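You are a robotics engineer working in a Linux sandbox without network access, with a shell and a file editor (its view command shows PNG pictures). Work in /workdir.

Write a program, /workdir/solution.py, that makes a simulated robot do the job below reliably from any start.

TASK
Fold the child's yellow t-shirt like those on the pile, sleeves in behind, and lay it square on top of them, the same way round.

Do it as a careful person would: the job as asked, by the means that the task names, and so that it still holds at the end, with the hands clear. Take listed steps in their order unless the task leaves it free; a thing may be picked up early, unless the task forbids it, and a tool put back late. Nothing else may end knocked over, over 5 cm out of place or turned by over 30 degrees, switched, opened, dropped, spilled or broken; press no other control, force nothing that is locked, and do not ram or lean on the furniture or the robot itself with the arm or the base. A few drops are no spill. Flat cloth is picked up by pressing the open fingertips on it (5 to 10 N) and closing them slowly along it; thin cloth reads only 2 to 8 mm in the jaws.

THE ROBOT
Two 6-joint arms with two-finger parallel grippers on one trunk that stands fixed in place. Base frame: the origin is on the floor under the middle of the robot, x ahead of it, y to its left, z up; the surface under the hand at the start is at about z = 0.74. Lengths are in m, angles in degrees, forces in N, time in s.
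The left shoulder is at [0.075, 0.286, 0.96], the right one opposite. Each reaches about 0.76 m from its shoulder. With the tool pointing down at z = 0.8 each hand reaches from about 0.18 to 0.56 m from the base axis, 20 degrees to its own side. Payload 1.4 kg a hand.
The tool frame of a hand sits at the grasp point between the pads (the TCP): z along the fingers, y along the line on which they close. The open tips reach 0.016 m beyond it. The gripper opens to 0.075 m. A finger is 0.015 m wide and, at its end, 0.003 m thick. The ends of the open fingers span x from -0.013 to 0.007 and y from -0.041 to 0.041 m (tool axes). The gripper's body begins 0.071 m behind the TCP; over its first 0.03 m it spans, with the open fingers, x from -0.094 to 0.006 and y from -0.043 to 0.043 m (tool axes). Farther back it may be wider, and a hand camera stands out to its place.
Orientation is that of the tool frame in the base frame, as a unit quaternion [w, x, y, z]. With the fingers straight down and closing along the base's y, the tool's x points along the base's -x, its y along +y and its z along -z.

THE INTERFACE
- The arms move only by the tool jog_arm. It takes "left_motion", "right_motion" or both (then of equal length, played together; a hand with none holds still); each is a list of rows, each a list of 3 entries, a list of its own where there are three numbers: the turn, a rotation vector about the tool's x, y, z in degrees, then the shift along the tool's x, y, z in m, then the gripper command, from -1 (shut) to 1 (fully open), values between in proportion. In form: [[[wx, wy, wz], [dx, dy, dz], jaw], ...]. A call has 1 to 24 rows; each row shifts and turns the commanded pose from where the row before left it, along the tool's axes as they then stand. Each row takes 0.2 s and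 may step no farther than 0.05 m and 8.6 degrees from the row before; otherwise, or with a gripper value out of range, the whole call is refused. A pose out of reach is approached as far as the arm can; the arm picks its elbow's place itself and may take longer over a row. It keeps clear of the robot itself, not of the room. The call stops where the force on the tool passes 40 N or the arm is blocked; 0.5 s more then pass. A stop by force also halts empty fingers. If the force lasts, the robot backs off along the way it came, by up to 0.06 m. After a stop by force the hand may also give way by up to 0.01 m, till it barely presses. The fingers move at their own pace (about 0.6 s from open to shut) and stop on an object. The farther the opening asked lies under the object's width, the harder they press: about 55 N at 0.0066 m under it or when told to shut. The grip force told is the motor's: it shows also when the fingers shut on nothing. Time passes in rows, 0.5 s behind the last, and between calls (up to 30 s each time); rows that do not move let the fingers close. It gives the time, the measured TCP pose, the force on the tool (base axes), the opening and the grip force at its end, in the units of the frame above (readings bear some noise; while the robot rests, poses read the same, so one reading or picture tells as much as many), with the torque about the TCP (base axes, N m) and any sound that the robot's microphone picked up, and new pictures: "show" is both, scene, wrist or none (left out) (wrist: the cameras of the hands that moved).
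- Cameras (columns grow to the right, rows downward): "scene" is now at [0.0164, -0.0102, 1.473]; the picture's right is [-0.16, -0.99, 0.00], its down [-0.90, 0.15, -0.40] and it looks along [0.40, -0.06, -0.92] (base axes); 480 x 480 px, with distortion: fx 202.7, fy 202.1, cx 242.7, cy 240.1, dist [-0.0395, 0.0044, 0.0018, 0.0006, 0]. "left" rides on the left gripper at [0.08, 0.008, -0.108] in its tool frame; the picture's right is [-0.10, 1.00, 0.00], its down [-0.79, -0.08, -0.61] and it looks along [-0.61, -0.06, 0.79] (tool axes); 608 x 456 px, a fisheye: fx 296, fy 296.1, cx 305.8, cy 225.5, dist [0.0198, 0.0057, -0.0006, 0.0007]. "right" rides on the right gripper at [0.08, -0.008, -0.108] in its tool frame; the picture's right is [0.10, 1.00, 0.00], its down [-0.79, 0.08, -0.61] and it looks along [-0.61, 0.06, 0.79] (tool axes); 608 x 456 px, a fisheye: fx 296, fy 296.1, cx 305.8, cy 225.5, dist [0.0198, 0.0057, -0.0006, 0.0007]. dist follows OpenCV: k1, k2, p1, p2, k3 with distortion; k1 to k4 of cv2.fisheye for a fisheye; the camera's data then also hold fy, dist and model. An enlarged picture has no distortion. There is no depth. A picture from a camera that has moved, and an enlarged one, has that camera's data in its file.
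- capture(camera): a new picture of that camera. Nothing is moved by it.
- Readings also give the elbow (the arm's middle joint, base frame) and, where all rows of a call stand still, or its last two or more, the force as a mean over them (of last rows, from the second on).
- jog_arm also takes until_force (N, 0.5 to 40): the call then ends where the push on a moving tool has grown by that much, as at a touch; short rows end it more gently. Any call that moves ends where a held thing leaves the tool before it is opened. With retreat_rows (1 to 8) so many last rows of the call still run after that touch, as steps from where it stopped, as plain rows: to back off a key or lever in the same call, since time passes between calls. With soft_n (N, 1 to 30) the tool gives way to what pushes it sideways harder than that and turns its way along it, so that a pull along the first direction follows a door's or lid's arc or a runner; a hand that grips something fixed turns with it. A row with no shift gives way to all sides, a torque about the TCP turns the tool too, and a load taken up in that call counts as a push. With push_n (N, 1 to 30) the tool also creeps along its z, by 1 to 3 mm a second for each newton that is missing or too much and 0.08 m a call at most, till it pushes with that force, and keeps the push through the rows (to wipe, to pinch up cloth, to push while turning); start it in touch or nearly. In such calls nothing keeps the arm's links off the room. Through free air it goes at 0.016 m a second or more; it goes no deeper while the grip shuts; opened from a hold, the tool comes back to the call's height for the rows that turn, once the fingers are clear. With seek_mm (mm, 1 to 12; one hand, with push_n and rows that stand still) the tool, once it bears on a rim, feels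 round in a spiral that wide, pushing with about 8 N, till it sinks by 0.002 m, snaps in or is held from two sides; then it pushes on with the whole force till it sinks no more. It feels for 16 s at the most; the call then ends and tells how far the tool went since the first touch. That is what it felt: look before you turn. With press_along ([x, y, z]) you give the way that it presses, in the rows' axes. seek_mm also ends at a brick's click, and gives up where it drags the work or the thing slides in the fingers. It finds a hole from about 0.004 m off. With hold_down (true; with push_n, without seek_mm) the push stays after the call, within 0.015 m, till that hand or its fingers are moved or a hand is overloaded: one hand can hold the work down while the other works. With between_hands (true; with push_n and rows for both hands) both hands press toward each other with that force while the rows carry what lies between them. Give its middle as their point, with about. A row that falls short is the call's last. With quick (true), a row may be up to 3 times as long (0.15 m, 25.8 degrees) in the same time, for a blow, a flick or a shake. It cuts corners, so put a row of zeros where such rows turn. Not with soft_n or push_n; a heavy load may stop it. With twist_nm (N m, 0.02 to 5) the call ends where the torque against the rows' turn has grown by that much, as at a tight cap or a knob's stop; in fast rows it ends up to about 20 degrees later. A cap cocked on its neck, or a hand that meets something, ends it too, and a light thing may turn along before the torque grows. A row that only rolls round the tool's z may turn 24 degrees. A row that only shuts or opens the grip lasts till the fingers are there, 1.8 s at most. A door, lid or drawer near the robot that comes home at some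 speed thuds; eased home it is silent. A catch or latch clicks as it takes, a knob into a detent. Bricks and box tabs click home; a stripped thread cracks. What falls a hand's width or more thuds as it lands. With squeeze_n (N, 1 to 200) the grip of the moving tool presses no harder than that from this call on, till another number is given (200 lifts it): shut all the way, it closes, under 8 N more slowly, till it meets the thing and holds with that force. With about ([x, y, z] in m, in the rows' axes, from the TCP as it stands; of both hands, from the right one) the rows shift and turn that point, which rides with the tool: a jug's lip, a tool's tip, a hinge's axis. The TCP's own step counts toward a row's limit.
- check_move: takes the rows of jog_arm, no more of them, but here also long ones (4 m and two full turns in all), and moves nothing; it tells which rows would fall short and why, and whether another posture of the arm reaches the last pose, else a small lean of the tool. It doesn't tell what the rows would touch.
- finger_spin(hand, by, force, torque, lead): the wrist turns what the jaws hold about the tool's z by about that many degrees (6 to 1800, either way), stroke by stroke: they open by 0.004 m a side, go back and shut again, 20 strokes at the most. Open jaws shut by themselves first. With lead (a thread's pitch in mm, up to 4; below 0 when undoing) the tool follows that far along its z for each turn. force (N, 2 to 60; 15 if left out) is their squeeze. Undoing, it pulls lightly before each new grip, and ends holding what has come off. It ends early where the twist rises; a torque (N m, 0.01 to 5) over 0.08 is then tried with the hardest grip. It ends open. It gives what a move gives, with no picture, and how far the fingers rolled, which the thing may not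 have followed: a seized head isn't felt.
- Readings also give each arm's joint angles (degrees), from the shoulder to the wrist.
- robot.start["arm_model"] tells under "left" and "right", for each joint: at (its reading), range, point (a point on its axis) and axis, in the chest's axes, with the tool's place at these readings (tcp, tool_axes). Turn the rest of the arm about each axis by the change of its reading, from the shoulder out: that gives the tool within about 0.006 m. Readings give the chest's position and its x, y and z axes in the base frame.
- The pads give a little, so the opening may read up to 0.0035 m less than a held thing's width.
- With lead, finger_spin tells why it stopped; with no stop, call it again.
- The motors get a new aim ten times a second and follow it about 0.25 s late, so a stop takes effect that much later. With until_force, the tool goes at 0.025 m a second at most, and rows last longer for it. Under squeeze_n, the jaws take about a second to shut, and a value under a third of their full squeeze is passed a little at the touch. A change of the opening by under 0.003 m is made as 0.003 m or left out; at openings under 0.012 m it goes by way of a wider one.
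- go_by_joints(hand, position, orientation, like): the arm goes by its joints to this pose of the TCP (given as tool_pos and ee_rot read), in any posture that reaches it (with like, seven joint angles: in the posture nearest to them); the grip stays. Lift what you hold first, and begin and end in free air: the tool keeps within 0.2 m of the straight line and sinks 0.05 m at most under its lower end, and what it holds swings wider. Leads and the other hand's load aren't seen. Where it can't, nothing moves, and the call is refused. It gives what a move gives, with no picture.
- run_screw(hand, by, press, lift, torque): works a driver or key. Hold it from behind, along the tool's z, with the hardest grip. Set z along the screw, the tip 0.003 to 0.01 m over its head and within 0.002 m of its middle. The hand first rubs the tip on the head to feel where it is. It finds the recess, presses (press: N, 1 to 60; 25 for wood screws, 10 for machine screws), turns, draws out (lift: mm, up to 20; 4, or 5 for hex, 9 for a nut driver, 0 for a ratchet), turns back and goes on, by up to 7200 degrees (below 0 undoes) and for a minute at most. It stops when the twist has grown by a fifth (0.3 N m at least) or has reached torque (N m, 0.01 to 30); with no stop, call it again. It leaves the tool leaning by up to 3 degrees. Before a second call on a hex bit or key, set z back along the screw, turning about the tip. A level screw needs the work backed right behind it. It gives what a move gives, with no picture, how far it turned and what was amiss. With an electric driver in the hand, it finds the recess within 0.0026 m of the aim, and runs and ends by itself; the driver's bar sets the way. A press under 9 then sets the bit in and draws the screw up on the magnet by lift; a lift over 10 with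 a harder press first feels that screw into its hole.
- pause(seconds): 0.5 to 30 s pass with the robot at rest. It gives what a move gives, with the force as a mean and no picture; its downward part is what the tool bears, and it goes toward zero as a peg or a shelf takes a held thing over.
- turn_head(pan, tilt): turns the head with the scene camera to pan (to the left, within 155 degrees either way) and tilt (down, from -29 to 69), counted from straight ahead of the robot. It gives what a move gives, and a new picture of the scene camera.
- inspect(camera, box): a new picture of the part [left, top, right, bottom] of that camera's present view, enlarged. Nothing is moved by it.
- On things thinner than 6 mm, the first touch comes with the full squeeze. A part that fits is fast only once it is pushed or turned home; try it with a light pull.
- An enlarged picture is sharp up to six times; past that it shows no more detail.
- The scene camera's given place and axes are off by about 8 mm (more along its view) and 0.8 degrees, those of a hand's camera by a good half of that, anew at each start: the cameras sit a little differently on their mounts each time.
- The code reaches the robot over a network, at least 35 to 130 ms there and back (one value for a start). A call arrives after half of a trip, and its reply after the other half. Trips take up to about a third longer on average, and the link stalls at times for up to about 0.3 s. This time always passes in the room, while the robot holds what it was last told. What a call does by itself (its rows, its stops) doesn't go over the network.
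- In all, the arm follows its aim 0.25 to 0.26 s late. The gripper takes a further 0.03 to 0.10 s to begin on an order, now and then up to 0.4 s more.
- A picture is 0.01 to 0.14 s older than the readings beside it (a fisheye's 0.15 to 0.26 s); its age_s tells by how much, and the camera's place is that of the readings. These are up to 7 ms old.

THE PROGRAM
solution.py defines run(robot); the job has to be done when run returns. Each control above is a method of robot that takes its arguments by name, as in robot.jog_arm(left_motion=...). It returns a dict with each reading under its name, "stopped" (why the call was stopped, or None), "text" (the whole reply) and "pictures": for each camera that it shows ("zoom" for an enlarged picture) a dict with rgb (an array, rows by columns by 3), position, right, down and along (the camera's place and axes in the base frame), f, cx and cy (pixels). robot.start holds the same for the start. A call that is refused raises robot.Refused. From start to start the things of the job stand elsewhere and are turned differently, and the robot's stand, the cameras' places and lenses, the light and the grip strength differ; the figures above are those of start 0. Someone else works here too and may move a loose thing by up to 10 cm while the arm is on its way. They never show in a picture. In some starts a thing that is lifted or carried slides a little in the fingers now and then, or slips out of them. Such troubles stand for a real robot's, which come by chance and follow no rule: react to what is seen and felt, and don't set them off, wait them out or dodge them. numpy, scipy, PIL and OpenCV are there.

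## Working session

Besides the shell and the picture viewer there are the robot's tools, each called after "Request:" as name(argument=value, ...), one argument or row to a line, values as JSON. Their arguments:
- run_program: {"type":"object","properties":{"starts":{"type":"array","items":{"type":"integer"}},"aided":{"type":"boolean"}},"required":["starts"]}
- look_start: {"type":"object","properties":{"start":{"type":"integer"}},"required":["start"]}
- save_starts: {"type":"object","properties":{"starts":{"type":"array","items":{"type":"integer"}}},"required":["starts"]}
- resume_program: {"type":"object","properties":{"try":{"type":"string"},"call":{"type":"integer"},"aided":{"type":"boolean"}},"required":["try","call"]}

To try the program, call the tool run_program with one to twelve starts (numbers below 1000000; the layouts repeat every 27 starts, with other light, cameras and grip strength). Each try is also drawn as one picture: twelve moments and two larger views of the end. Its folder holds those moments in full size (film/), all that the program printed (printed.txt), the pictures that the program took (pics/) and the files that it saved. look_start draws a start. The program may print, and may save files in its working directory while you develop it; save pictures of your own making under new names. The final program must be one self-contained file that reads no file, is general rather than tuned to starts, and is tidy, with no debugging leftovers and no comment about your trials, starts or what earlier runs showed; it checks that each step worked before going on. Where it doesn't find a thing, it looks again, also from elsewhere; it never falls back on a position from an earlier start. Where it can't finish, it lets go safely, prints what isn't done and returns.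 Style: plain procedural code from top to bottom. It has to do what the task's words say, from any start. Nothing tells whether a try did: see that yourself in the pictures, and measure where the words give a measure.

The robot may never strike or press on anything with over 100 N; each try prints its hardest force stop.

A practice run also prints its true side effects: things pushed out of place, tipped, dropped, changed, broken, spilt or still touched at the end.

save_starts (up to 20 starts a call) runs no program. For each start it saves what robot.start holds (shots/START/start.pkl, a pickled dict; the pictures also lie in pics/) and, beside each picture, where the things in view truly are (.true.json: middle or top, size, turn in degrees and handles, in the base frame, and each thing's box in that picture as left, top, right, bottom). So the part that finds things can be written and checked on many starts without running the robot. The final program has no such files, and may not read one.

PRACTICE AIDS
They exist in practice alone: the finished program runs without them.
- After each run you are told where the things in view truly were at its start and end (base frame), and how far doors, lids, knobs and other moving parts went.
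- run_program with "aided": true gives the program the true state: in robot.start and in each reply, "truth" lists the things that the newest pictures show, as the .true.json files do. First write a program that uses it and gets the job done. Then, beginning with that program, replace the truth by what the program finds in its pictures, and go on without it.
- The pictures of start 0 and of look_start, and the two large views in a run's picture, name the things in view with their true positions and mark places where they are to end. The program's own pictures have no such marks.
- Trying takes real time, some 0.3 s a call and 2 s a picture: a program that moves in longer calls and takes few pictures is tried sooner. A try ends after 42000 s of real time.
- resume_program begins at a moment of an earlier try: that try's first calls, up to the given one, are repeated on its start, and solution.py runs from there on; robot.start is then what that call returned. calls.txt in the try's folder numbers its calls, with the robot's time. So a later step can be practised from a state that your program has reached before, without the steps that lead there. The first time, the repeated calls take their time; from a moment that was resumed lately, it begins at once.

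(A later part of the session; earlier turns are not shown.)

```bash
cd /workdir && sed -n 330,720p dev/main.py
```

```text
def pattern_mask(hem, heading):
    outline = hem + np.vstack([PATTERN, PATTERN[-2::-1] * [1, -1]]) @ np.array(axes(heading))
    cells = np.round((outline - CORNER)[:, ::-1] / CELL * 16).astype(np.int32)
    return cv2.fillPoly(np.zeros(GRID.shape[:2], np.uint8), [cells], 1, shift=4) > 0


def find_shirt(camera):
    """The open shirt, by fitting its pattern to the outline in the picture."""
    masks = colours(camera)
    patch = largest(from_above(camera, masks["yellow"], TABLE))
    if patch.sum() * CELL**2 < 0.1:
        return None
    points = meet(np.array(camera["position"]), edge_rays(camera, "yellow"), TABLE)
    points = points[np.abs(distance_at(distances(patch), points)) < 0.008]
    anchor = np.array([0.3, 0.0])
    field = distances(pattern_mask(anchor, 0))

    def misfit(place):
        return distance_at(field, anchor + (points - place[:2]) @ np.array(axes(place[2])).T)

    fits = [least_squares(misfit, [*(GRID[patch].mean(0) - PATTERN[:, 0].max() / 2 * axes(heading)[0]), heading],
                          loss="soft_l1", f_scale=0.003, x_scale=[0.01, 0.01, 2]) for heading in range(-60, 61, 30)]
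    best = min(fits, key=lambda fit: fit.cost)
    if np.percentile(np.abs(best.fun), 80) > 0.012:
        return None
    hem, heading = best.x[:2], best.x[2]
    motif = patch & from_above(camera, masks["red"], TABLE)
    return {"hem": hem, "heading": heading,
            "colour": "yellow", "edges": distances(pattern_mask(hem, heading) & ~motif), "levels": [TABLE]}


def find_strip(camera):
    """The shirt with its sides folded in: its middle line, ends and width."""
    masks, top = colours(camera), TABLE + 0.006
    patch = largest(from_above(camera, masks["yellow"], top))
    points = GRID[patch]
    if len(points) * CELL**2 < 0.05:
        return None
    middle = points.mean(0)
    heading = LANE + wrap(bearing(np.linalg.svd(points - middle, full_matrices=False)[2][0]) - LANE, 180)
    along, across = np.array(axes(heading)) @ (points - middle).T
    stations = np.linspace(along.min() + 0.03, along.max() - 0.06, 9)
    sides = np.array([np.percentile(across[np.abs(along - s) < 0.01], [1, 99]) for s in stations])
    slope, offset = np.polyfit(stations, sides.mean(1), 1)
    middle, heading = middle + offset * axes(heading)[1], heading + np.degrees(slope)
    along = (points - middle) @ axes(heading)[0]
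    hem, length = middle + np.percentile(along, 1) * axes(heading)[0], np.ptp(np.percentile(along, [1, 99.9]))
    motif = patch & from_above(camera, masks["red"], top)
    return {"hem": hem, "heading": heading, "length": length, "widths": np.ptp(sides, axis=1),
            "points": points, "colour": "yellow", "edges": distances(patch & ~motif), "levels": [TABLE, top]}


def footprint(camera, colour, top):
    """Place and size of a folded shirt. The red motif lies at its folded end."""
    masks = colours(camera)
    labels = cv2.connectedComponents(masks[colour].astype(np.uint8))[1]
    mask = labels == 1 + np.bincount(labels[largest(masks["red"], hull=True)], minlength=2)[1:].argmax()
    cloth = from_above(camera, mask, top)
    patch = largest(cloth, hull=True) & largest(from_above(camera, mask, top - 0.014), hull=True)
    points = GRID[patch]
    if not 0.03 < len(points) * CELL**2 < 0.075:
        return None
    dx, dy = np.gradient(cv2.GaussianBlur(patch.astype(float), (0, 0), 3))
    square = np.angle(np.sum((dx + 1j * dy)**4), deg=True) / 4
    to_collar = bearing(GRID[patch & cloth].mean(0) - points.mean(0))
    heading = wrap(to_collar + wrap(square - to_collar, 90))
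    frame = np.array(axes(heading))
    low, high = np.percentile(points @ frame.T, [0.5, 99.5], axis=0)
    length, width = high - low + 0.021  # the rounded edges lie outside the flat top
    return {"place": np.r_[(low + high) / 2 @ frame, heading], "length": length, "width": width,
            "colour": colour, "edges": distances(from_above(camera, mask, top - 0.008)), "levels": [top - 0.008]}


def find_pile(camera):
    return footprint(camera, "teal", PILE_TOP)


def find_loaded_pile(camera):
    return footprint(camera, "either", PILE_TOP + 0.008)


def find_table(camera):
    """Distances from the edge of the table top."""
    return distances(from_above(camera, largest(colours(camera)["red"], hull=True), TABLE))


def look(robot, middle=(0.45, -0.1), radius=0.72):
    """An enlarged scene picture of a stretch of the table."""
    corners = [at(np.add(middle, (dx, dy)), TABLE) for dx in (-0.3, 0.3) for dy in (-radius, radius)]
    pixels = pixels_of(now["scene"], np.array(corners))
    half = min(np.ptp(pixels, axis=0).max() / 2, 239)
    centre = np.clip((pixels.min(0) + pixels.max(0)) / 2, half, 479 - half)
    box = [int(a) for a in (*(centre - half), *(centre + half))]
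    return robot.inspect(camera="scene", box=box)["pictures"]["zoom"]


def turn_head(robot, pan, tilt):
    now.update(robot.turn_head(pan=pan, tilt=tilt))
    now["scene"] = now["pictures"]["scene"]


def search(robot, finder, name, *near):
    """Look where the thing should be, then over the whole table from three sides."""
    found = finder(look(robot, *near))
    if found is None:
        for pan, tilt in ((-25, 52), (25, 52), (0, 60)):
            turn_head(robot, pan, tilt)
            found = finder(look(robot)) or found
    if found is None:
        raise Unfinished(f"the {name} can't be made out")
    return found


def hand_error(robot, hand, garment):
    """How far the hand truly lies from its reading (shift, turn), judged by the garment's
    edges in its own camera. None if they aren't where the scene camera saw them."""
    camera = robot.capture(camera=hand)["pictures"][hand]
    tool, origin, rays = pose(hand)[0], np.array(camera["position"]), edge_rays(camera, garment["colour"])

    def misfit(error, rays):
        turn = Rotation.from_rotvec(error[3:])
        eye, turned = tool + error[:3] + turn.apply(origin - tool), turn.apply(rays)
        gaps = [distance_at(garment["edges"], meet(eye, turned, z)) for z in garment["levels"]]
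        return np.min(gaps, 0) * np.abs(rays[:, 2])**1.5 * 1000

    error, usual = np.zeros(6), np.array([0.012, 0.012, 0.006, 0.05, 0.05, 0.05])
    for gate, scale in ((30, 4), (10, 1.5), (4, 1)):
        near = rays[np.abs(misfit(error, rays)) < gate] if len(rays) else rays
        if len(near) < 80:
            return None
        error = least_squares(lambda e: np.r_[misfit(e, near), np.tile(e / usual, len(near) // 12)], error,
                              loss="soft_l1", f_scale=scale, x_scale=usual).x
    now["fit"] = hand, error, len(near) / len(rays), np.median(np.abs(misfit(error, near)))
    if len(near) < 0.5 * len(rays) or np.linalg.norm(error[:3]) > 0.07 or np.linalg.norm(error[3:]) > 0.25:
        return None
    return error[:2], Rotation.from_rotvec(error[3:]).as_matrix()


# ---------------------------------------------------------------- cloth

def pinch(robot, grips, opening, rolls):
    """Press the open fingertips on the cloth and close them, till both its layers are held.
    rolls are the sideways leans that bring each hand's fingertips truly level."""
    for attempt in range(4):
        high, low = {}, {}
        for hand, (xy, yaw, tilt) in grips.items():
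            level = tipped(np.clip(rolls[hand], -7, 7), yaw + 90) @ aim(yaw, tilt)
            high[hand], low[hand] = ((at(xy, TABLE + above) - level @ TIP, level, opening) for above in (0.03, 0.009))
        if attempt:
            move(robot, high)
        move(robot, high, low, step=0.03)
        before = {hand: pose(hand) for hand in grips}
        down = -np.mean([turn[2] for _, turn in before.values()], axis=0)
        rows = [row(w) for w in [opening] * 5 + list(np.linspace(opening, 0, 4))]
        if not jog(robot, dict.fromkeys(grips, rows), push_n=T['push'] + min(attempt, 2), press_along=down.tolist()):
            set_jaws(robot, grips, 0)
        least = BOTH_LAYERS if attempt < 3 else EMPTY
        grips = {hand: grips[hand] for hand in grips if not least <= now[hand + "_grip_width"] < 0.015}
        if not grips:
            return
        for hand in grips:  # a hand is drawn toward the finger that bears harder: raise that one
            rolls[hand] += np.clip((pose(hand)[0] - before[hand][0]) @ before[hand][1][:, 1] * 400, -4, 4)
        set_jaws(robot, grips, opening)
        opening = min(opening + 0.008, FULL)
    raise Unfinished("the fingers get no hold of the cloth")


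def take(robot, garment, wanted, opening, likely=None):
    """Take hold as wanted, {hand: (spots, yaw, tilt)}. Gives {hand: (true xy, yaw, the hand's
    shift from its reading)}, or None if the garment isn't where it was seen and no shift is likely."""
    grips = {hand: pinching(hand, *wanted[hand]) for hand in wanted}
    reach_over(robot, {hand: tips_at(hand, at(xy, TABLE + 0.08), aim(yaw, tilt), opening)
                       for hand, (xy, yaw, tilt) in grips.items()})
    rolls, held = {}, {}
    for hand, (spots, yaw, tilt) in wanted.items():
        shift, skew = hand_error(robot, hand, garment) or (likely, np.eye(3))
        if shift is None:
            return None
        xy, yaw, _ = grips[hand] = pinching(hand, [xy - shift for xy in spots], yaw, tilt)
        rolls[hand] = -T['level'] * np.degrees(np.arcsin(skew[2, :2] @ axes(yaw)[1]))
        held[hand] = xy + shift, yaw, shift
    pinch(robot, grips, opening, rolls)
    return held


def carry_cloth(robot, *keys, step, **options):
    """Move the cloth with both hands. Gives how much nearer together they should keep, if it pulls hard."""
    move(robot, *keys, step=step, **options)
    if min(now[hand + "_grip_width"] for hand in HANDS) < EMPTY:
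        raise Unfinished("the shirt slipped out of the fingers")
    between = pose("left")[0] - pose("right")[0]
    span, asked = np.linalg.norm(between), np.linalg.norm(keys[-1]["left"][0] - keys[-1]["right"][0])
    pull = np.subtract(now["right_force"], now["left_force"]) @ between / span / 2
    return max(asked - span + 0.002 * pull, 0) if pull > 2.5 else 0


def take_fold_line(robot):
    """Take the open shirt at both ends of its left fold line. Gives the shirt and the holds."""
    for _ in range(3):
        shirt = search(robot, find_shirt, "open yellow shirt")
        heading, (along, across) = shirt["heading"], axes(shirt["heading"])
        near = [shirt["hem"] + (0.035 + 0.005 * i) * along + T['vn'] * across for i in range(4)]
        far = [shirt["hem"] + (T['uf'] - 0.01 * i) * along + T['vf'] * across for i in range(7)]
        held = take(robot, shirt, {"right": (near, heading, 0)}, 0.05)
        if held:
            # The right wrist leans out of the left arm's way.
            position = pose("right")[0] + at(0.015 * along - 0.015 * across, 0.04)
            move(robot, {"right": reaching("right", position, aim(held["right"][1], 30, 90), 0)}, step=0.03)
            return shirt, held | take(robot, shirt, {"left": (far, heading, 33)}, 0.05, likely=held["right"][2])
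        stand_aside(robot)
    raise Unfinished("the shirt isn't where it was seen")


def fold_sleeves(robot):
    """Lift the shirt by its left fold line and lay it crosswise as a strip, sleeves behind."""
    shirt, held = take_fold_line(robot)
    span = np.linalg.norm(held["left"][0] - held["right"][0]) + 0.004
    swing = {hand: held[hand][1] - shirt["heading"] for hand in HANDS}
    lane, lane_left = axes(LANE)
    end = np.array([max(T['lane'], shirt["hem"][0] + 0.075), 0.035]) + 0.035 * lane + 0.095 * lane_left

    def hold(xy, heading, height, tilt=20, extra=0.0, opening=0.0):
        along, across = axes(heading)
        return {"right": reaching("right", at(xy, TABLE + height), aim(heading + swing["right"]), opening),
                "left": reaching("left", at(xy + span * along - extra * across, TABLE + height + extra),
                                 aim(heading + swing["left"], tilt), opening)}

    def over_lane(out, height, extra=0.0, opening=0.0):
        return hold(end - out * lane_left, LANE, height, extra=extra, opening=opening)

    top, turning, out, extra = 0.37, T['hrev'], T['back'], T['more']
    heading = shirt["heading"] + 17
    start = held["left"][0] - (span + 0.03) * axes(heading)[0]
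    span -= carry_cloth(robot, hold(start, heading, 0.10, 33), hold(np.array([0.25, start[1] / 2 - 0.04]), 25, 0.2, 33),
                        hold(np.array([0.26, -0.08]), 35, 0.31, 33), hold(np.array([0.27, -0.09]), 50, 0.36, 30),
                        hold(np.array([0.30, -0.04]), 70, top, 25), over_lane(0, top, extra / 2), step=0.035)
    # Going out lays down the lower sleeve; coming back covers it and turns the other one under.
    span -= carry_cloth(robot, *[over_lane(out * s, top + (turning - top) * s, extra) for s in (1 / 3, 2 / 3, 1)], step=0.033)
    carry_cloth(robot, *[over_lane(out + (0.02 - out) * s, turning + (0.035 - turning) * s, extra * (1 - s))
                         for s in (1 / 3, 2 / 3, 1)], over_lane(0, 0.028), step=0.03)
    set_jaws(robot, HANDS, 0.03)
    move(robot, over_lane(-0.02, 0.045, opening=0.03), over_lane(-0.025, 0.12, opening=0.03))
    stand_aside(robot)


def look_at_strip(robot):
    return search(robot, find_strip, "shirt with its sleeves folded in", (0.4, 0.2), 0.36)


def fold_onto_pile(robot, pile):
    """Take the strip by both edges at its middle and draw it over its hem onto the pile."""
    along, across = axes(pile["place"][2])
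    end = pile["place"][:2] - (pile["length"] / 2 - T['short']) * along
    # The left hand ends stretched out; swung thus, its camera stays clear of the cloth.
    ending = {"left": (pile["place"][2] - 205, 0), "right": (pile["place"][2], T['tilt'])}
    reach_over(robot, {hand: tips_at(hand, at(end - SIDE[hand] * 0.08 * across, PILE_TOP + 0.09), aim(*ending[hand]), 0.05)
                       for hand in HANDS})
    end_shift = {hand: (hand_error(robot, hand, pile) or [np.zeros(2)])[0] for hand in HANDS}

    for _ in range(3):
        stand_aside(robot)
        strip = look_at_strip(robot)
        heading, (along, across) = strip["heading"], axes(strip["heading"])
        middle = strip["hem"] + (strip["length"] / 2 + T['bias']) * along
        band = strip["points"][np.abs((strip["points"] - middle) @ along) < 0.012] - middle
        low, high = np.percentile(band @ across, [1, 99])
        grips = {"left": middle + (low + T['inside']) * across, "right": middle + (high - T['inside']) * across}
        yaws = {"left": heading - 180, "right": heading}
        held = take(robot, strip, {hand: ([grips[hand]], yaws[hand], T['tilt']) for hand in HANDS}, T['w'])
        if held:
            break
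    else:
        raise Unfinished("the strip isn't where it was seen")

    tips = {hand: fingertips(hand)[:2] + held[hand][2] for hand in HANDS}
    half = abs((tips["right"] - tips["left"]) @ across) / 2 + 0.003
    start = (grips["left"] + grips["right"]) / 2
    way = np.linalg.norm(end - start)

    def hold(gone, height, apart=0.0, opening=0.0):
        def blend(first, last):
            return np.add(first, np.subtract(last, first) * gone / way)

        key = {}
        for hand in HANDS:
            xy = blend(start, end) - SIDE[hand] * (half + apart) * axes(blend(heading, pile["place"][2]))[1]
            tip = at(xy - blend(held[hand][2], end_shift[hand]), TABLE + height)
            key[hand] = tips_at(hand, tip, aim(*blend((held[hand][1], T['tilt']), ending[hand])), opening)
        return key

    h = T['h']; down = PILE_TOP - TABLE + T['hend'] - 0.012
    prof = T['prof'] or [(h * 0.6, h * 0.8), (h * 1.1, h), (0.26, h), (-0.10, h + 0.01), (-0.03, h)]
    prof = [(s if s > 0 else way + s, z - 0.012) for s, z in prof]
    half -= carry_cloth(robot, *[hold(*p) for p in prof[:3]], step=0.025, show="wrist") / 2
    carry_cloth(robot, *[hold(*p) for p in prof[3:]], hold(way, down), step=0.025, show="wrist")
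    set_jaws(robot, HANDS, 0.03)
    move(robot, hold(way, down + 0.012, 0.015, 0.03), hold(way, down + 0.08, 0.025, 0.03))
    stand_aside(robot)


# ---------------------------------------------------------------- the pile

def slid(place, face, offset, length):
    """Where a push leaves the pile. It slides square to the face pushed (given as the push's
    heading from the pile's own) and turns with the push's offset to the left of its middle."""
    x, y, heading = place
    turn = np.degrees(-offset * length / GYRATION**2)
    dx, dy = length * np.sinc(turn / 360) * axes(heading + face + turn / 2)[0]
    return x + dx, y + dy, heading + turn


def contact(size, place, face, offset):
    """The point on the pile's face at which it is pushed."""
    along, across = axes(place[2] + face)
    dx, dy = offset * across - np.where(face % 180, size["width"], size["length"]) / 2 * along
    return place[0] + dx, place[1] + dy


def pushers(undercuts):
    """Ways of holding a hand to push along the base's x, as (cost, hand, turn, opening), best first.
    With an undercut only the tips touch the pile, at its lowest shirt. Spread fingers keep its heading."""
    ways = []
    for hand in HANDS:
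        for under, extra in undercuts:
            for lean in (0, 20, -20, 38, -38):
                ways.append((1 + extra + abs(lean) / 150, hand, tipped(lean, 90) @ aim(180, -under), 0 if lean else FULL))
    return sorted(ways, key=lambda way: way[0] - 3 * way[3])


def chart_pushers(ways, free):
    """For each of SPOTS and each heading in steps of 10 degrees, a bit for each way
    of holding a hand that can push from there."""
    chart = np.zeros((*SPOTS.shape[:2], 36), np.int64)
    for i in range(36):
        along = axes(10 * i)[0]
        room = free(SPOTS - 0.04 * along, 0.015, 0.015)
        tips = np.c_[SPOTS[room] - 0.015 * along, np.full(room.sum(), TABLE + 0.006)]
        for bit, (_, hand, turn, _) in enumerate(ways):
            turn = swung(10 * i) @ turn
            position = tips - turn @ TIP
            clear = position[:, 0] + (BODY @ turn[0]).min() - 0.025 * max(along[0], 0) > STAND
            chart[room, i] |= (clear & in_reach(hand, position, turn, 104)).astype(np.int64) << bit
    return chart


def pushes_from(place, size, ways, chart, count):
    """A range of pushes from a place, or from arrays of places. Gives the pushes (way, face, offset,
    length), their costs, and their outcomes (how sure, and the cell of PLACES where they end)."""
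    face, share, length = np.meshgrid([0, 90, 180, 270], np.linspace(-1, 1, count),
                                      np.linspace(0.07, 0.46, 2 * count)**2, indexing="ij")
    offset = share * (np.where(face % 180, size["length"], size["width"]) / 2 - 0.042)
    after = slid(place, face, offset, length)
    i, j = (np.clip(np.round((a - low) / (5 * CELL)).astype(int), 0, most - 1)
            for a, low, most in zip(contact(size, after, face, offset * 0.85), CORNER, chart.shape))
    bits = np.bitwise_and.accumulate(chart[i, j, np.round((after[2] + face) / 10).astype(int) % 36], -1)
    way = np.frexp(bits & -bits)[1] - 1  # the best of those that serve all along the push; -1 for none
    cost, spread = np.array([(way[0], way[3]) for way in ways] + [(HOPELESS, 0)], np.float32).T
    doubt = length / np.where(spread[way] > 0, np.where(face % 180, 0.14, 0.08), 0.045)
    cells = [np.clip((a - low) / step, 0, most - 1)
             for a, low, step, most in zip(after, PLACES[0, 0, 0], PLACE_STEP, PLACES.shape)]
    return (way, face, offset, length), cost[way] + 2 * length + doubt**2 / 6, [np.minimum(doubt, 2), *cells]


def plan_pushes(size, ways, chart, room, misfit):
    """The cost still to be expected after a push aimed at each of PLACES, for three grades of doubt."""
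    moves = []
    for x, y, heading in np.moveaxis(PLACES, (2, 3), (0, 1)):
        _, cost, cells = pushes_from((x[:, :1, None, None, None], y[:1, :, None, None, None], heading[0, 0]), size, ways, chart, 7)
        index = np.ravel_multi_index([np.round(c).astype(int) for c in cells], (3, *room.shape))
        moves.append((cost.astype(np.float16), index.astype(np.int32)))
    value = np.minimum(misfit(PLACES), HOPELESS)
    for sweep in range(11):
        value = np.where(room, value, HOPELESS).astype(np.float32)
        expected = np.array([gaussian_filter(value, [0.004, 0.004, 2.3] / PLACE_STEP * scatter, mode="constant", cval=HOPELESS)
                             for scatter in (1, 1.5, 2.8)])
        value = np.minimum(value, np.dstack([(cost + expected.take(index)).min((2, 3, 4)) for cost, index in moves]))
    return expected


def push_pile(robot, size, pile, way, face, offset, length, likely):
    """Make one push. Tells whether it was "made" or "hindered", or that the pile stayed "unseen":
    it isn't where the scene camera saw it, and no error of the hand is likely."""
    _, hand, turn, opening = way
    shift, skew = np.zeros(2), np.eye(3)
    aside, bulge = offset * (0.75 if opening else 1), 1 if face % 180 else 4  # the faces curve, the ends most

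    def key(gone, height, ahead=0.0):
        place = slid(pile["place"], face, offset, max(gone, 0))
        ahead += min(gone, 0) - (0.009 if opening else 0.003) + bulge * aside**2 / 2
```

```bash
cd /workdir && sed -n 720,830p dev/main.py; cat dev/var.py; cat dev/wrap.py; cat dev/mk.py; cat dev/seq.py; cat dev/pl.py; cat dev/h.py
```

```text
        ahead += min(gone, 0) - (0.009 if opening else 0.003) + bulge * aside**2 / 2
        xy = np.array(contact(size, place, face, aside)) + ahead * axes(place[2] + face)[0] - shift
        facing = skew.T @ swung(place[2] + face - np.degrees(bulge * aside)) @ turn
        return {hand: tips_at(hand, at(xy, height), facing, opening, most=20)}

    reach_over(robot, key(0, TABLE + 0.125, 0.03))
    error = hand_error(robot, hand, pile) or likely
    if not error:
        return "unseen"
    shift, skew = error
    made = try_move(robot, key(-0.03, TABLE + 0.09), key(-0.03, TABLE + 0.016), step=0.03)
    if made:
        # The tips feel for the table, then ride just above it, below the pile's second shirt.
        jog(robot, rows_through([key(-0.03, TABLE - 0.003)], 0.004), until_force=T['touch'])
        height = min(fingertips(hand)[2], TABLE + 0.007) + T['hover']
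        # Each stage starts from the measured pose, which takes up the arm's lag.
        stops = [-0.03, -0.012, *np.linspace(-0.012, length - 0.008, 2 + int(length / 0.07))[1:], length]
        for begin, end in zip(stops, stops[1:]):
            keys = [key(gone, height) for gone in np.linspace(begin, end, 3 + int((end - begin) / 0.018))[1:]]
            made = made and jog(robot, rows_through(keys, 0.03))
            if now[hand + "_force"][2] > 4:
                height = np.clip(fingertips(hand)[2], height, TABLE + 0.011)
    position, turn = pose(hand)
    back = -0.025 * axes(slid(pile["place"], face, offset, length)[2] + face)[0]
    back[0] = max(back[0], 0.29 - position[0])
    try_move(robot, *[{hand: reaching(hand, position + at(back, up), turn, opening, most=20)} for up in (0.012, 0.11)])
    return "made" if made else "hindered"


def look_at_pile(robot, finder, expected):
    pile = search(robot, finder, "pile", expected[:2], 0.3)
    if finder is find_loaded_pile:
        pile["place"][2] = expected[2] + wrap(pile["place"][2] - expected[2], 90)
    return pile


def slide_pile(robot, home, pile, finder, misfit, strip=None):
    """Push the pile, looking after each push, till another isn't worth its cost. Gives where it then lies."""
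    table = find_table(look(robot))

    def free(xy, from_edge, from_strip):
        return (distance_at(table, xy) < -from_edge) & (not strip or distance_at(strip["edges"], xy) > from_strip)

    ways = pushers(T['ul'] if finder is find_loaded_pile or T.get('loaded') else T['uu'])
    chart = chart_pushers(ways, free)
    room = np.dstack([free(PLACES[:, :, 0, :2], 0.05, 0.15)] * PLACES.shape[2])
    expected, likely = plan_pushes(home, ways, chart, room, misfit), None
    for _ in range(20):
        pushes, cost, outcomes = pushes_from(pile["place"], home, ways, chart, 15)
        cost = cost + map_coordinates(expected, outcomes, order=1)
        now['value'] = cost.min()
        if misfit(pile["place"]) < min(cost.min(), 8) or cost.min() >= HOPELESS:
            break
        way, face, offset, length = (a.flat[cost.argmin()] for a in pushes)
        result = push_pile(robot, home, pile, ways[way], face, offset, max(length + now["slack"], 0.003), likely)
        stand_aside(robot)
        aimed = np.array(slid(pile["place"], face, offset, length * (result != "unseen")))
        pile = look_at_pile(robot, finder, aimed)
        lacking = (aimed - pile["place"])[:2] @ axes(aimed[2] + face)[0]
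        likely = (np.zeros(2), np.eye(3)) if result == "unseen" else None
        home["touched"] = home["touched"] or result != "unseen"
        if not home["touched"]:  # where someone else has put it is where it belongs
            home.update(pile)
        elif result == "made" and abs(lacking) < 0.025:
            now["slack"] = np.clip(now["slack"] + 0.4 * lacking, -0.008, 0.015)
        elif result != "unseen" and lacking > length / 2:
            # That hand can't push from here: plan anew without it.
            near = np.linalg.norm(SPOTS - contact(home, pile["place"], face, offset), axis=-1) < 0.04
            alike = np.abs(wrap(10 * np.arange(36) - pile["place"][2] - face)) < 25
            chart[near[..., None] & alike] &= sum(1 << bit for bit, other in enumerate(ways) if other[1] != ways[way][1])
            expected = plan_pushes(home, ways, chart, room, misfit)
    if misfit(pile["place"]) > 20:
        raise Unfinished("the pile doesn't come to its place")
    return pile


def bring_pile(robot, home, strip):
    """Bring the pile into the strip's line, its collar end a little below the hem."""
    along, across = axes(strip["heading"])
    goal = np.r_[strip["hem"] - (T['gap'] + home["length"] / 2) * along, strip["heading"]]

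    def misfit(places):
        off = places - goal
        aside = off[..., :2] @ across + np.radians(off[..., 2]) * home["length"] / 2
        return 2 * np.linalg.norm([off[..., :2] @ along / 0.022, aside / 0.009, off[..., 2] / 8], axis=0)**4

    return slide_pile(robot, home, home, find_pile, misfit, strip)


def return_pile(robot, home, pile, finder):
    """Slide the pile back to where it stood, the same way round."""
    def misfit(places):
        return 2 * np.linalg.norm((places - home["place"]) / [0.025, 0.025, 18], axis=-1)**4

    slide_pile(robot, home, look_at_pile(robot, finder, pile["place"]), finder, misfit)


# ---------------------------------------------------------------- the job

def run(robot):
    now.update(robot.start, left_asked=FULL, right_asked=FULL, slack=0.0)
    turn_head(robot, 0, 60)
    stand_aside(robot)
    fold_sleeves(robot)
    strip = look_at_strip(robot)
    home = search(robot, find_pile, "pile", (0.42, -0.45), 0.36) | {"touched": False}
    pile = bring_pile(robot, home, strip)
    fold_onto_pile(robot, pile)
    return_pile(robot, home, pile, find_loaded_pile)
VAR={}


# ---- dev wrapper
import sys, time, traceback
np.set_printoptions(precision=3, suppress=True, linewidth=200)
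T0 = time.time()
def note(*a):
    with open('log.txt', 'a') as f: print(*a, file=f)
class Proxy:
    def __init__(s, r): s.r = r; s.start = r.start; s.Refused = r.Refused; s.n = 0
    def __getattr__(s, name):
        def call(**k):
            f = sys._getframe(1); names = []
            while f and f.f_code.co_name != 'run': names.append(f.f_code.co_name); f = f.f_back
            names = [a for a in names if a not in ('jog', 'try_move', 'move', '<dictcomp>', 'w')]
            before = {h: pose(h) for h in HANDS}
            r = getattr(s.r, name)(**k); s.n += 1
            t = f"#{s.n} {name} {'<'.join(names[:3])} t={r.get('time_s')} real={time.time()-T0:.0f}" + (f" STOP={r['stopped']}" if r.get('stopped') else '')
            if name == 'pause': t += ''.join(f"\n     {h[0]} p={np.array(r[h+'_tool_pos'])} F={r[h+'_force']}" for h in HANDS)
            if name == 'jog_arm':
                for h in HANDS:
                    if h + '_motion' not in k: continue
                    p, R = before[h]
                    for w, d, j in k[h + '_motion']: p = p + R @ d; R = R @ Rotation.from_rotvec(w, degrees=True).as_matrix()
                    q = np.array(r[h + '_tool_pos'])
                    t += f"\n     {h[0]} p={q} e={((q-p)*1000).round()} rot={np.degrees(Rotation.from_matrix(Rotation.from_quat(np.roll(r[h+'_ee_rot'],-1)).as_matrix()@R.T).as_rotvec()).round()} F={r[h+'_force']} w={r[h+'_grip_width']*1000:.1f}"
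                if 'short' in r['text']: t += '\n     TEXT ' + ' | '.join(l for l in r['text'].split('\n') if 'short' in l)[:300]
            note(t); return r
        return call
def spy(name, show):
    f = globals()[name]
    def w(*a, **k):
        r = f(*a, **k); note('   >', name, show(r, a)); return r
    globals()[name] = w
brief = lambda r, a: r and {k: np.round(v, 3).tolist() for k, v in r.items() if k not in ('edges', 'points', 'levels', 'colour')}
for _n in ('find_shirt', 'find_strip', 'find_pile', 'find_loaded_pile'): spy(_n, brief)
spy('hand_error', lambda r, a: (a[1], 'ok' if r else 'BAD', now.get('fit') and ((now['fit'][1][:3]*1000).round(), np.degrees(now['fit'][1][3:]).round(1), np.round(now['fit'][2:], 2))))
def _pp(r, a):
    size, pile, way, face, offset, length = a[1:7]; f = way[2][:, 2]
    length -= now['slack']; now['last'] = pile['place'].copy(), face, offset, length
    return r, f"{way[1][0]}{'F' if way[2][0,0]>0.5 else 'S'}{'w' if way[3] else ''}({np.degrees(np.arcsin(f[0])):.0f},{np.degrees(np.arcsin(f[1])):.0f})@{face:.0f}/{offset*100:.0f}/{length*100:.1f}{now['slack']*1000:+.0f}"
spy('push_pile', _pp)
def _lp(r, a):
    if 'last' not in now: return r['place']
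    p, face, off, L = now.pop('last'); want = slid(p, face, off, L); e = r['place'] - want
    return r['place'], 'err n,t,deg', (np.array(axes(want[2] + face)) @ e[:2] * 1000).round(), round(e[2], 1)
spy('look_at_pile', _lp)
job = run
def run(robot):
    n = which(robot); T.update(VAR.get(n, {})); note('variant', n, VAR.get(n))
    robot = Proxy(robot)
    try: job(robot)
    except Exception as e:
        note('FAIL', traceback.format_exc()[-900:]); print('FAIL', e)
    try: look(robot, (0.42, -0.35), 0.45)
    except Exception: pass
    note('END', now['time_s'], round(time.time() - T0))
import sys,pickle,glob
sig={}
for f in glob.glob('shots/*/start.pkl'):
    d=pickle.load(open(f,'rb')); sig[tuple(d['left_tool_pos'][:2]+d['right_tool_pos'][:2])]=int(f.split('/')[1])
src=''.join(open(f).read() for f in sys.argv[1:])
src+=f"\nSIG={sig}\ndef which(robot):\n    d=robot.start; k=np.array(d['left_tool_pos'][:2]+d['right_tool_pos'][:2])\n    return min((np.abs(np.array(a)-k).sum(),b) for a,b in SIG.items())[1]\n"
open('solution.py','w').write(src)
import sys,re; sys.path.insert(0,'/workdir/dev')
from tv import *
n=int(sys.argv[1]); ss=sys.argv[2:] or [d.split('start')[1] for d in runs(n)]; rows=[]; W=14
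for s in ss:
    d=f'/workdir/runs/{n:03d}_start{s}'; Z=sorted(glob.glob(d+'/pics/*zoom.png')); k=-1; lab='home'; ims=[]
    for l in open(d+'/log.txt'):
        if ' inspect ' in l: k+=1
        if '> push_pile' in l: lab=l.split("'")[1]
        if 'carry_cloth<fold_onto' in l: lab='fold'
        m=re.search(r"find_(loaded_)?pile \{'place': \[(.*?)\]",l)
        if m and lab and k<len(Z):
            x,y,h=eval(m.group(2)); r=0.0024
            im=topview(loadpic(Z[k]),0.765,x-0.165,x+0.165,y-0.165,y+0.165,r)[:137,:137].copy()
            for i,t in enumerate((s+' '+lab.split('@')[0],'@'+lab.split('@')[-1])): cv2.putText(im,t,(2,10+122*i),0,0.38,(0,255,255),1)
            ims.append(im); lab=None
    if ims: rows.append(np.hstack((ims+[ims[0]*0]*W)[:W]))
save('/tmp/a.png',np.vstack(rows))
import sys,re,glob
from tv import runs
for d in runs(int(sys.argv[1])):
    if len(sys.argv)>2 and d.split('start')[1] not in sys.argv[2:]: continue
    print('==',d.split('/')[-1]); fit=''; flags=''
    for l in open(d+'/log.txt'):
        l=l.replace('np.float64','').replace('array','').replace("'",'').strip()
        if 'STOP' in l: flags+=' STOP'+l.split()[0]
        if 'TEXT' in l: flags+=' short'
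        if '> hand_error' in l: fit=re.sub(r'\s+',' ',re.sub(r'[(),]','',l[14:]))[:64]
        if '> push_pile' in l: print('  ',re.sub(r'[(,] ',' ',l[13:-1]).replace('made ',''),fit.split(' ',1)[1],flags,end=' '); flags=''
        if '> look_at_pile' in l: print(re.sub(r'\s+',' ',re.sub(r'[(),]','',l[15:]).replace('err ntdeg','E')))
        if 'BROUGHT' in l or 'Unfinished' in l and 'raise' not in l or l.startswith('END'): print('  ',l,flags)
s=open('/workdir/dev/main.py').read()
def rep(a,b,n=1):
    global s
    assert s.count(a)>=1,a
    s=s.replace(a,b) if n==0 else s.replace(a,b,n)
def between(a,b,new):
    global s
    i=s.index(a); j=s.index(b,i); s=s[:i]+new+s[j:]
def done(): open('/workdir/dev/main.py','w').write(s)
```

```bash
cd /workdir && python3 dev/mk.py dev/main.py dev/var.py dev/wrap.py && python3 -m py_compile solution.py && wc -l solution.py; ls runs | tail -15; cat dev/seg.py; cat dev/pk.py
```

```text
891 solution.py
029_start21
029_start23
029_start24
030_start270
030_start272
030_start277
030_start280
030_start281
030_start282
030_start287
030_start288
030_start289
030_start291
030_start293
030_start294
import sys,glob
d=glob.glob(f'/workdir/runs/{int(sys.argv[1]):03d}_start{sys.argv[2]}')[0]
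L=open(d+'/log.txt').read().split('\n'); idx=[i for i,l in enumerate(L) if '> push_pile' in l]
for k in map(int,sys.argv[3:]):
    i=idx[k]; j=i
    while '> hand_error' not in L[j]: j-=1
    print(k); print('\n'.join(l[:200] for l in L[j-2:i+1] if (not l.startswith('#') or 'STOP' in l) and ' l p=[0.1' not in l))
import sys,re; sys.path.insert(0,'/workdir/dev')
from tv import *
def zooms(d):
    L=[l for l in open(d+'/log.txt').read().split('\n') if l.startswith('#')]
    Z=sorted(glob.glob(d+'/pics/*zoom.png')); out=[]; k=0; seen=[]
    for l in L:
        if ' inspect ' in l:
            if k<len(Z): out.append((Z[k],l,list(seen)))
            k+=1; seen=[]
        else: seen.append(l)
    return out
if __name__=='__main__':
    n=int(sys.argv[1]); fs=[]
    for d in runs(n):
        z=zooms(d)
        for i,(f,l,seen) in enumerate(z):
            if any('carry_cloth<fold_onto_pile' in s for s in seen): fs.append(f)
    print(fs)
    tvs(fs,4,0.2,0.56,-0.32,0.16,0.001,0.79)
```

Request:
run_program(
  starts=[540,542,547,550,551,552,557,558,559,561,563,564],
)

```text
start 540: the program ran to its end; ended at 138 s after 76 calls; force stops 0; side effects: tee pile was pushed out of place; picture: runs/033_start540/film.png
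truly, at the start (base frame, m): yellow t-shirt middle [0.4, -0.06, 0.742], its own corners (two of the hem, then the upper outer ends) [[0.169, 0.107, 0.742], [0.168, -0.226, 0.742], [0.514, -0.313, 0.743], [0.515, 0.192, 0.743]], the middle of its top edge [0.603, -0.06, 0.742], 100% lying open
truly, at the end (base frame, m): yellow t-shirt middle [0.389, 0.279, 0.747], its own corners (two of the hem, then the upper outer ends) [[0.325, 0.051, 0.742], [0.423, 0.058, 0.742], [0.365, 0.39, 0.741], [0.416, 0.389, 0.744]], the middle of its top edge [0.393, 0.474, 0.742], 56% lying open; folded teal t-shirt middle [0.363, -0.13, 0.771], turned -8.0 degrees; folded white t-shirt middle [0.377, -0.125, 0.75], turned -10.0 degrees
FAIL a move ended short (stopped in row 23 (left hand): the arm was blocked (arm near the other arm); the commanded pose is now the measured one)

start 542: the program ran to its end; ended at 192 s after 106 calls; force stops 1, the hardest at 49 N; side effects: tee pile was pushed out of place; apple tee is still touched; picture: runs/033_start542/film.png
truly, at the start (base frame, m): yellow t-shirt middle [0.499, -0.017, 0.742], its own corners (two of the hem, then the upper outer ends) [[0.278, 0.162, 0.742], [0.258, -0.17, 0.742], [0.599, -0.276, 0.743], [0.628, 0.228, 0.743]], the middle of its top edge [0.702, -0.029, 0.742], 100% lying open
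truly, at the end (base frame, m): yellow t-shirt middle [0.352, -0.019, 0.767], its own corners (two of the hem, then the upper outer ends) [[0.32, -0.049, 0.742], [0.393, -0.026, 0.742], [0.313, 0.044, 0.741], [0.374, 0.022, 0.747]], the middle of its top edge [0.331, 0.106, 0.742], 31% lying open; folded teal t-shirt middle [0.356, -0.178, 0.771], turned -6.0 degrees; folded white t-shirt middle [0.366, -0.169, 0.75], turned -5.0 degrees
FAIL a move ended short (stopped in row 2 (right hand): the arm was blocked (forearm on the other arm); the commanded pose is now the measured one)

start 547: the program ran to its end; ended at 156 s after 82 calls; force stops 0; side effects: tee pile was pushed out of place; tee pile was pushed out of place; apple tee is still touched; picture: runs/033_start547/film.png
truly, at the start (base frame, m): yellow t-shirt middle [0.466, -0.05, 0.742], its own corners (two of the hem, then the upper outer ends) [[0.236, 0.118, 0.742], [0.233, -0.214, 0.742], [0.579, -0.303, 0.743], [0.583, 0.201, 0.743]], the middle of its top edge [0.669, -0.052, 0.742], 100% lying open; folded teal t-shirt middle [0.389, -0.471, 0.771], turned -88.0 degrees; folded white t-shirt middle [0.399, -0.467, 0.75], turned -91.0 degrees
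truly, at the end (base frame, m): yellow t-shirt middle [0.369, -0.137, 0.778], its own corners (two of the hem, then the upper outer ends) [[0.333, -0.073, 0.762], [0.423, -0.072, 0.742], [0.317, -0.11, 0.776], [0.376, -0.091, 0.773]], the middle of its top edge [0.345, -0.03, 0.742], 29% lying open; folded teal t-shirt middle [0.355, -0.276, 0.771], turned -15.0 degrees; folded white t-shirt middle [0.378, -0.204, 0.75], turned -9.0 degrees
FAIL a move ended short (no way there)

start 550: the program ran to its end; ended at 198 s after 110 calls; force stops 0; side effects: tee pile was pushed out of place; picture: runs/033_start550/film.png
truly, at the start (base frame, m): yellow t-shirt middle [0.556, 0.097, 0.742], its own corners (two of the hem, then the upper outer ends) [[0.318, 0.254, 0.742], [0.331, -0.078, 0.742], [0.681, -0.15, 0.743], [0.66, 0.354, 0.742]], the middle of its top edge [0.759, 0.105, 0.742], 100% lying open; folded teal t-shirt middle [0.553, -0.329, 0.771], turned -111.0 degrees; folded white t-shirt middle [0.563, -0.325, 0.75], turned -114.0 degrees
truly, at the end (base frame, m): yellow t-shirt middle [0.411, 0.268, 0.747], its own corners (two of the hem, then the upper outer ends) [[0.337, 0.048, 0.742], [0.44, 0.038, 0.742], [0.389, 0.38, 0.741], [0.446, 0.372, 0.745]], the middle of its top edge [0.427, 0.464, 0.742], 57% lying open; folded teal t-shirt middle [0.372, -0.13, 0.771], turned -7.0 degrees; folded white t-shirt middle [0.386, -0.125, 0.75], turned -10.0 degrees
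FAIL a move ended short (no way there)

start 551: the program ran to its end; ended at 143 s after 79 calls; force stops 0; side effects: tee pile was pushed out of place; picture: runs/033_start551/film.png
truly, at the start (base frame, m): yellow t-shirt middle [0.444, -0.122, 0.742], its own corners (two of the hem, then the upper outer ends) [[0.21, 0.041, 0.742], [0.215, -0.292, 0.742], [0.562, -0.373, 0.743], [0.555, 0.132, 0.743]], the middle of its top edge [0.647, -0.119, 0.742], 100% lying open; folded teal t-shirt middle [0.414, -0.578, 0.771], turned -70.0 degrees; folded white t-shirt middle [0.423, -0.569, 0.75], turned -72.0 degrees
truly, at the end (base frame, m): yellow t-shirt middle [0.384, 0.274, 0.747], its own corners (two of the hem, then the upper outer ends) [[0.323, 0.046, 0.742], [0.389, 0.058, 0.741], [0.35, 0.388, 0.741], [0.415, 0.379, 0.745]], the middle of its top edge [0.393, 0.468, 0.742], 54% lying open; folded teal t-shirt middle [0.363, -0.134, 0.771], turned -1.0 degrees; folded white t-shirt middle [0.37, -0.13, 0.75], turned -2.0 degrees
FAIL a move ended short (no way there)

start 552: the program ran to its end; ended at 140 s after 78 calls; force stops 0; side effects: tee pile was pushed out of place; picture: runs/033_start552/film.png
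truly, at the start (base frame, m): yellow t-shirt middle [0.419, -0.058, 0.742], its own corners (two of the hem, then the upper outer ends) [[0.202, 0.127, 0.742], [0.175, -0.204, 0.742], [0.513, -0.318, 0.743], [0.554, 0.185, 0.743]], the middle of its top edge [0.621, -0.074, 0.742], 100% lying open; folded teal t-shirt middle [0.321, -0.515, 0.771], turned -104.0 degrees; folded white t-shirt middle [0.331, -0.515, 0.75], turned -106.0 degrees
truly, at the end (base frame, m): yellow t-shirt middle [0.391, 0.269, 0.747], its own corners (two of the hem, then the upper outer ends) [[0.326, 0.032, 0.742], [0.392, 0.066, 0.742], [0.368, 0.373, 0.741], [0.427, 0.367, 0.751]], the middle of its top edge [0.397, 0.463, 0.742], 53% lying open; folded teal t-shirt middle [0.36, -0.143, 0.771], turned -7.0 degrees; folded white t-shirt middle [0.369, -0.138, 0.75], turned -9.0 degrees
FAIL a move ended short (no way there)

start 557: the program ran to its end; ended at 143 s after 78 calls; force stops 0; side effects: tee pile was pushed out of place; picture: runs/033_start557/film.png
truly, at the start (base frame, m): yellow t-shirt middle [0.509, -0.107, 0.742], its own corners (two of the hem, then the upper outer ends) [[0.292, 0.078, 0.742], [0.265, -0.254, 0.742], [0.603, -0.367, 0.743], [0.644, 0.136, 0.743]], the middle of its top edge [0.711, -0.123, 0.742], 100% lying open; folded teal t-shirt middle [0.529, -0.51, 0.771], turned -82.0 degrees; folded white t-shirt middle [0.54, -0.5, 0.75], turned -84.0 degrees
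truly, at the end (base frame, m): yellow t-shirt middle [0.369, 0.266, 0.748], its own corners (two of the hem, then the upper outer ends) [[0.267, 0.046, 0.742], [0.386, 0.04, 0.741], [0.342, 0.356, 0.741], [0.402, 0.365, 0.75]], the middle of its top edge [0.407, 0.463, 0.746], 52% lying open; folded teal t-shirt middle [0.334, -0.151, 0.771], turned -5.0 degrees; folded white t-shirt middle [0.343, -0.145, 0.75], turned -4.0 degrees
FAIL a move ended short (no way there)

start 558: the program ran to its end; ended at 190 s after 102 calls; force stops 0; side effects: tee pile was pushed out of place; apple tee is still touched; picture: runs/033_start558/film.png
truly, at the start (base frame, m): yellow t-shirt middle [0.512, -0.112, 0.742], its own corners (two of the hem, then the upper outer ends) [[0.287, 0.063, 0.742], [0.275, -0.27, 0.742], [0.617, -0.369, 0.743], [0.636, 0.136, 0.743]], the middle of its top edge [0.715, -0.12, 0.742], 100% lying open
truly, at the end (base frame, m): yellow t-shirt middle [0.394, 0.263, 0.751], its own corners (two of the hem, then the upper outer ends) [[0.334, 0.061, 0.742], [0.425, 0.052, 0.742], [0.339, 0.339, 0.741], [0.398, 0.36, 0.755]], the middle of its top edge [0.435, 0.432, 0.742], 43% lying open; wash basket middle [0.825, 0.33, 0.767], turned -90.0 degrees; folded teal t-shirt middle [0.378, -0.152, 0.771], turned -3.0 degrees; folded white t-shirt middle [0.387, -0.147, 0.75], turned -3.0 degrees
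FAIL the fingers get no hold of the cloth

start 559: the program ran to its end; ended at 134 s after 76 calls; force stops 0; side effects: tee pile was pushed out of place; picture: runs/033_start559/film.png
truly, at the start (base frame, m): yellow t-shirt middle [0.477, 0.081, 0.742], its own corners (two of the hem, then the upper outer ends) [[0.243, 0.244, 0.742], [0.248, -0.089, 0.742], [0.595, -0.17, 0.743], [0.588, 0.335, 0.743]], the middle of its top edge [0.68, 0.084, 0.742], 100% lying open; folded teal t-shirt middle [0.538, -0.354, 0.771], turned -66.0 degrees; folded white t-shirt middle [0.545, -0.348, 0.75], turned -68.0 degrees
truly, at the end (base frame, m): yellow t-shirt middle [0.382, 0.245, 0.747], its own corners (two of the hem, then the upper outer ends) [[0.329, 0.059, 0.742], [0.415, 0.051, 0.742], [0.396, 0.321, 0.741], [0.415, 0.354, 0.747]], the middle of its top edge [0.369, 0.437, 0.742], 55% lying open; folded teal t-shirt middle [0.365, -0.151, 0.771], turned -6.0 degrees; folded white t-shirt middle [0.375, -0.146, 0.75], turned -6.0 degrees
FAIL a move ended short (no way there)

start 561: the program ran to its end; ended at 283 s after 163 calls; force stops 0; side effects: tee pile was pushed out of place; picture: runs/033_start561/film.png
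truly, at the start (base frame, m): yellow t-shirt middle [0.421, -0.022, 0.742], its own corners (two of the hem, then the upper outer ends) [[0.18, 0.13, 0.742], [0.201, -0.202, 0.742], [0.551, -0.266, 0.743], [0.52, 0.237, 0.743]], the middle of its top edge [0.624, -0.009, 0.742], 100% lying open; folded teal t-shirt middle [0.333, -0.381, 0.771], turned -83.0 degrees; folded white t-shirt middle [0.345, -0.372, 0.75], turned -86.0 degrees
truly, at the end (base frame, m): yellow t-shirt middle [0.38, 0.265, 0.747], its own corners (two of the hem, then the upper outer ends) [[0.257, 0.053, 0.742], [0.396, 0.053, 0.742], [0.351, 0.405, 0.741], [0.417, 0.36, 0.746]], the middle of its top edge [0.377, 0.461, 0.742], 56% lying open; folded teal t-shirt middle [0.353, -0.149, 0.771], turned -6.0 degrees; folded white t-shirt middle [0.361, -0.148, 0.75], turned -6.0 degrees
FAIL a move ended short (stopped in row 1 (left hand): the arm was blocked (hand on the other arm); the commanded pose is now the measured one)

start 563: the program ran to its end; ended at 292 s after 165 calls; force stops 0; side effects: tee pile was pushed out of place; picture: runs/033_start563/film.png
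truly, at the start (base frame, m): yellow t-shirt middle [0.484, 0.096, 0.742], its own corners (two of the hem, then the upper outer ends) [[0.258, 0.27, 0.742], [0.247, -0.062, 0.742], [0.59, -0.16, 0.743], [0.607, 0.344, 0.743]], the middle of its top edge [0.687, 0.089, 0.742], 100% lying open; folded teal t-shirt middle [0.366, -0.262, 0.771], turned -80.0 degrees; folded white t-shirt middle [0.377, -0.25, 0.75], turned -83.0 degrees
truly, at the end (base frame, m): yellow t-shirt middle [0.366, 0.206, 0.748], its own corners (two of the hem, then the upper outer ends) [[0.336, 0.009, 0.742], [0.425, 0.0, 0.742], [0.37, 0.287, 0.741], [0.404, 0.33, 0.751]], the middle of its top edge [0.364, 0.395, 0.742], 52% lying open; folded teal t-shirt middle [0.354, -0.189, 0.771], turned -4.0 degrees; folded white t-shirt middle [0.358, -0.186, 0.75], turned -7.0 degrees
FAIL a move ended short (no way there)

start 564: the program ran to its end; ended at 144 s after 80 calls; force stops 0; side effects: tee pile was pushed out of place; picture: runs/033_start564/film.png
truly, at the start (base frame, m): yellow t-shirt middle [0.409, -0.022, 0.742], its own corners (two of the hem, then the upper outer ends) [[0.174, 0.139, 0.742], [0.182, -0.193, 0.742], [0.53, -0.271, 0.743], [0.518, 0.233, 0.743]], the middle of its top edge [0.612, -0.017, 0.742], 100% lying open; folded teal t-shirt middle [0.411, -0.443, 0.771], turned -114.0 degrees; folded white t-shirt middle [0.42, -0.438, 0.75], turned -116.0 degrees
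truly, at the end (base frame, m): yellow t-shirt middle [0.383, 0.281, 0.746], its own corners (two of the hem, then the upper outer ends) [[0.312, 0.067, 0.742], [0.412, 0.047, 0.741], [0.39, 0.383, 0.741], [0.427, 0.379, 0.746]], the middle of its top edge [0.409, 0.477, 0.742], 60% lying open; folded teal t-shirt middle [0.323, -0.127, 0.771], turned -9.0 degrees; folded white t-shirt middle [0.332, -0.122, 0.75], turned -10.0 degrees
FAIL a move ended short (no way there)
```

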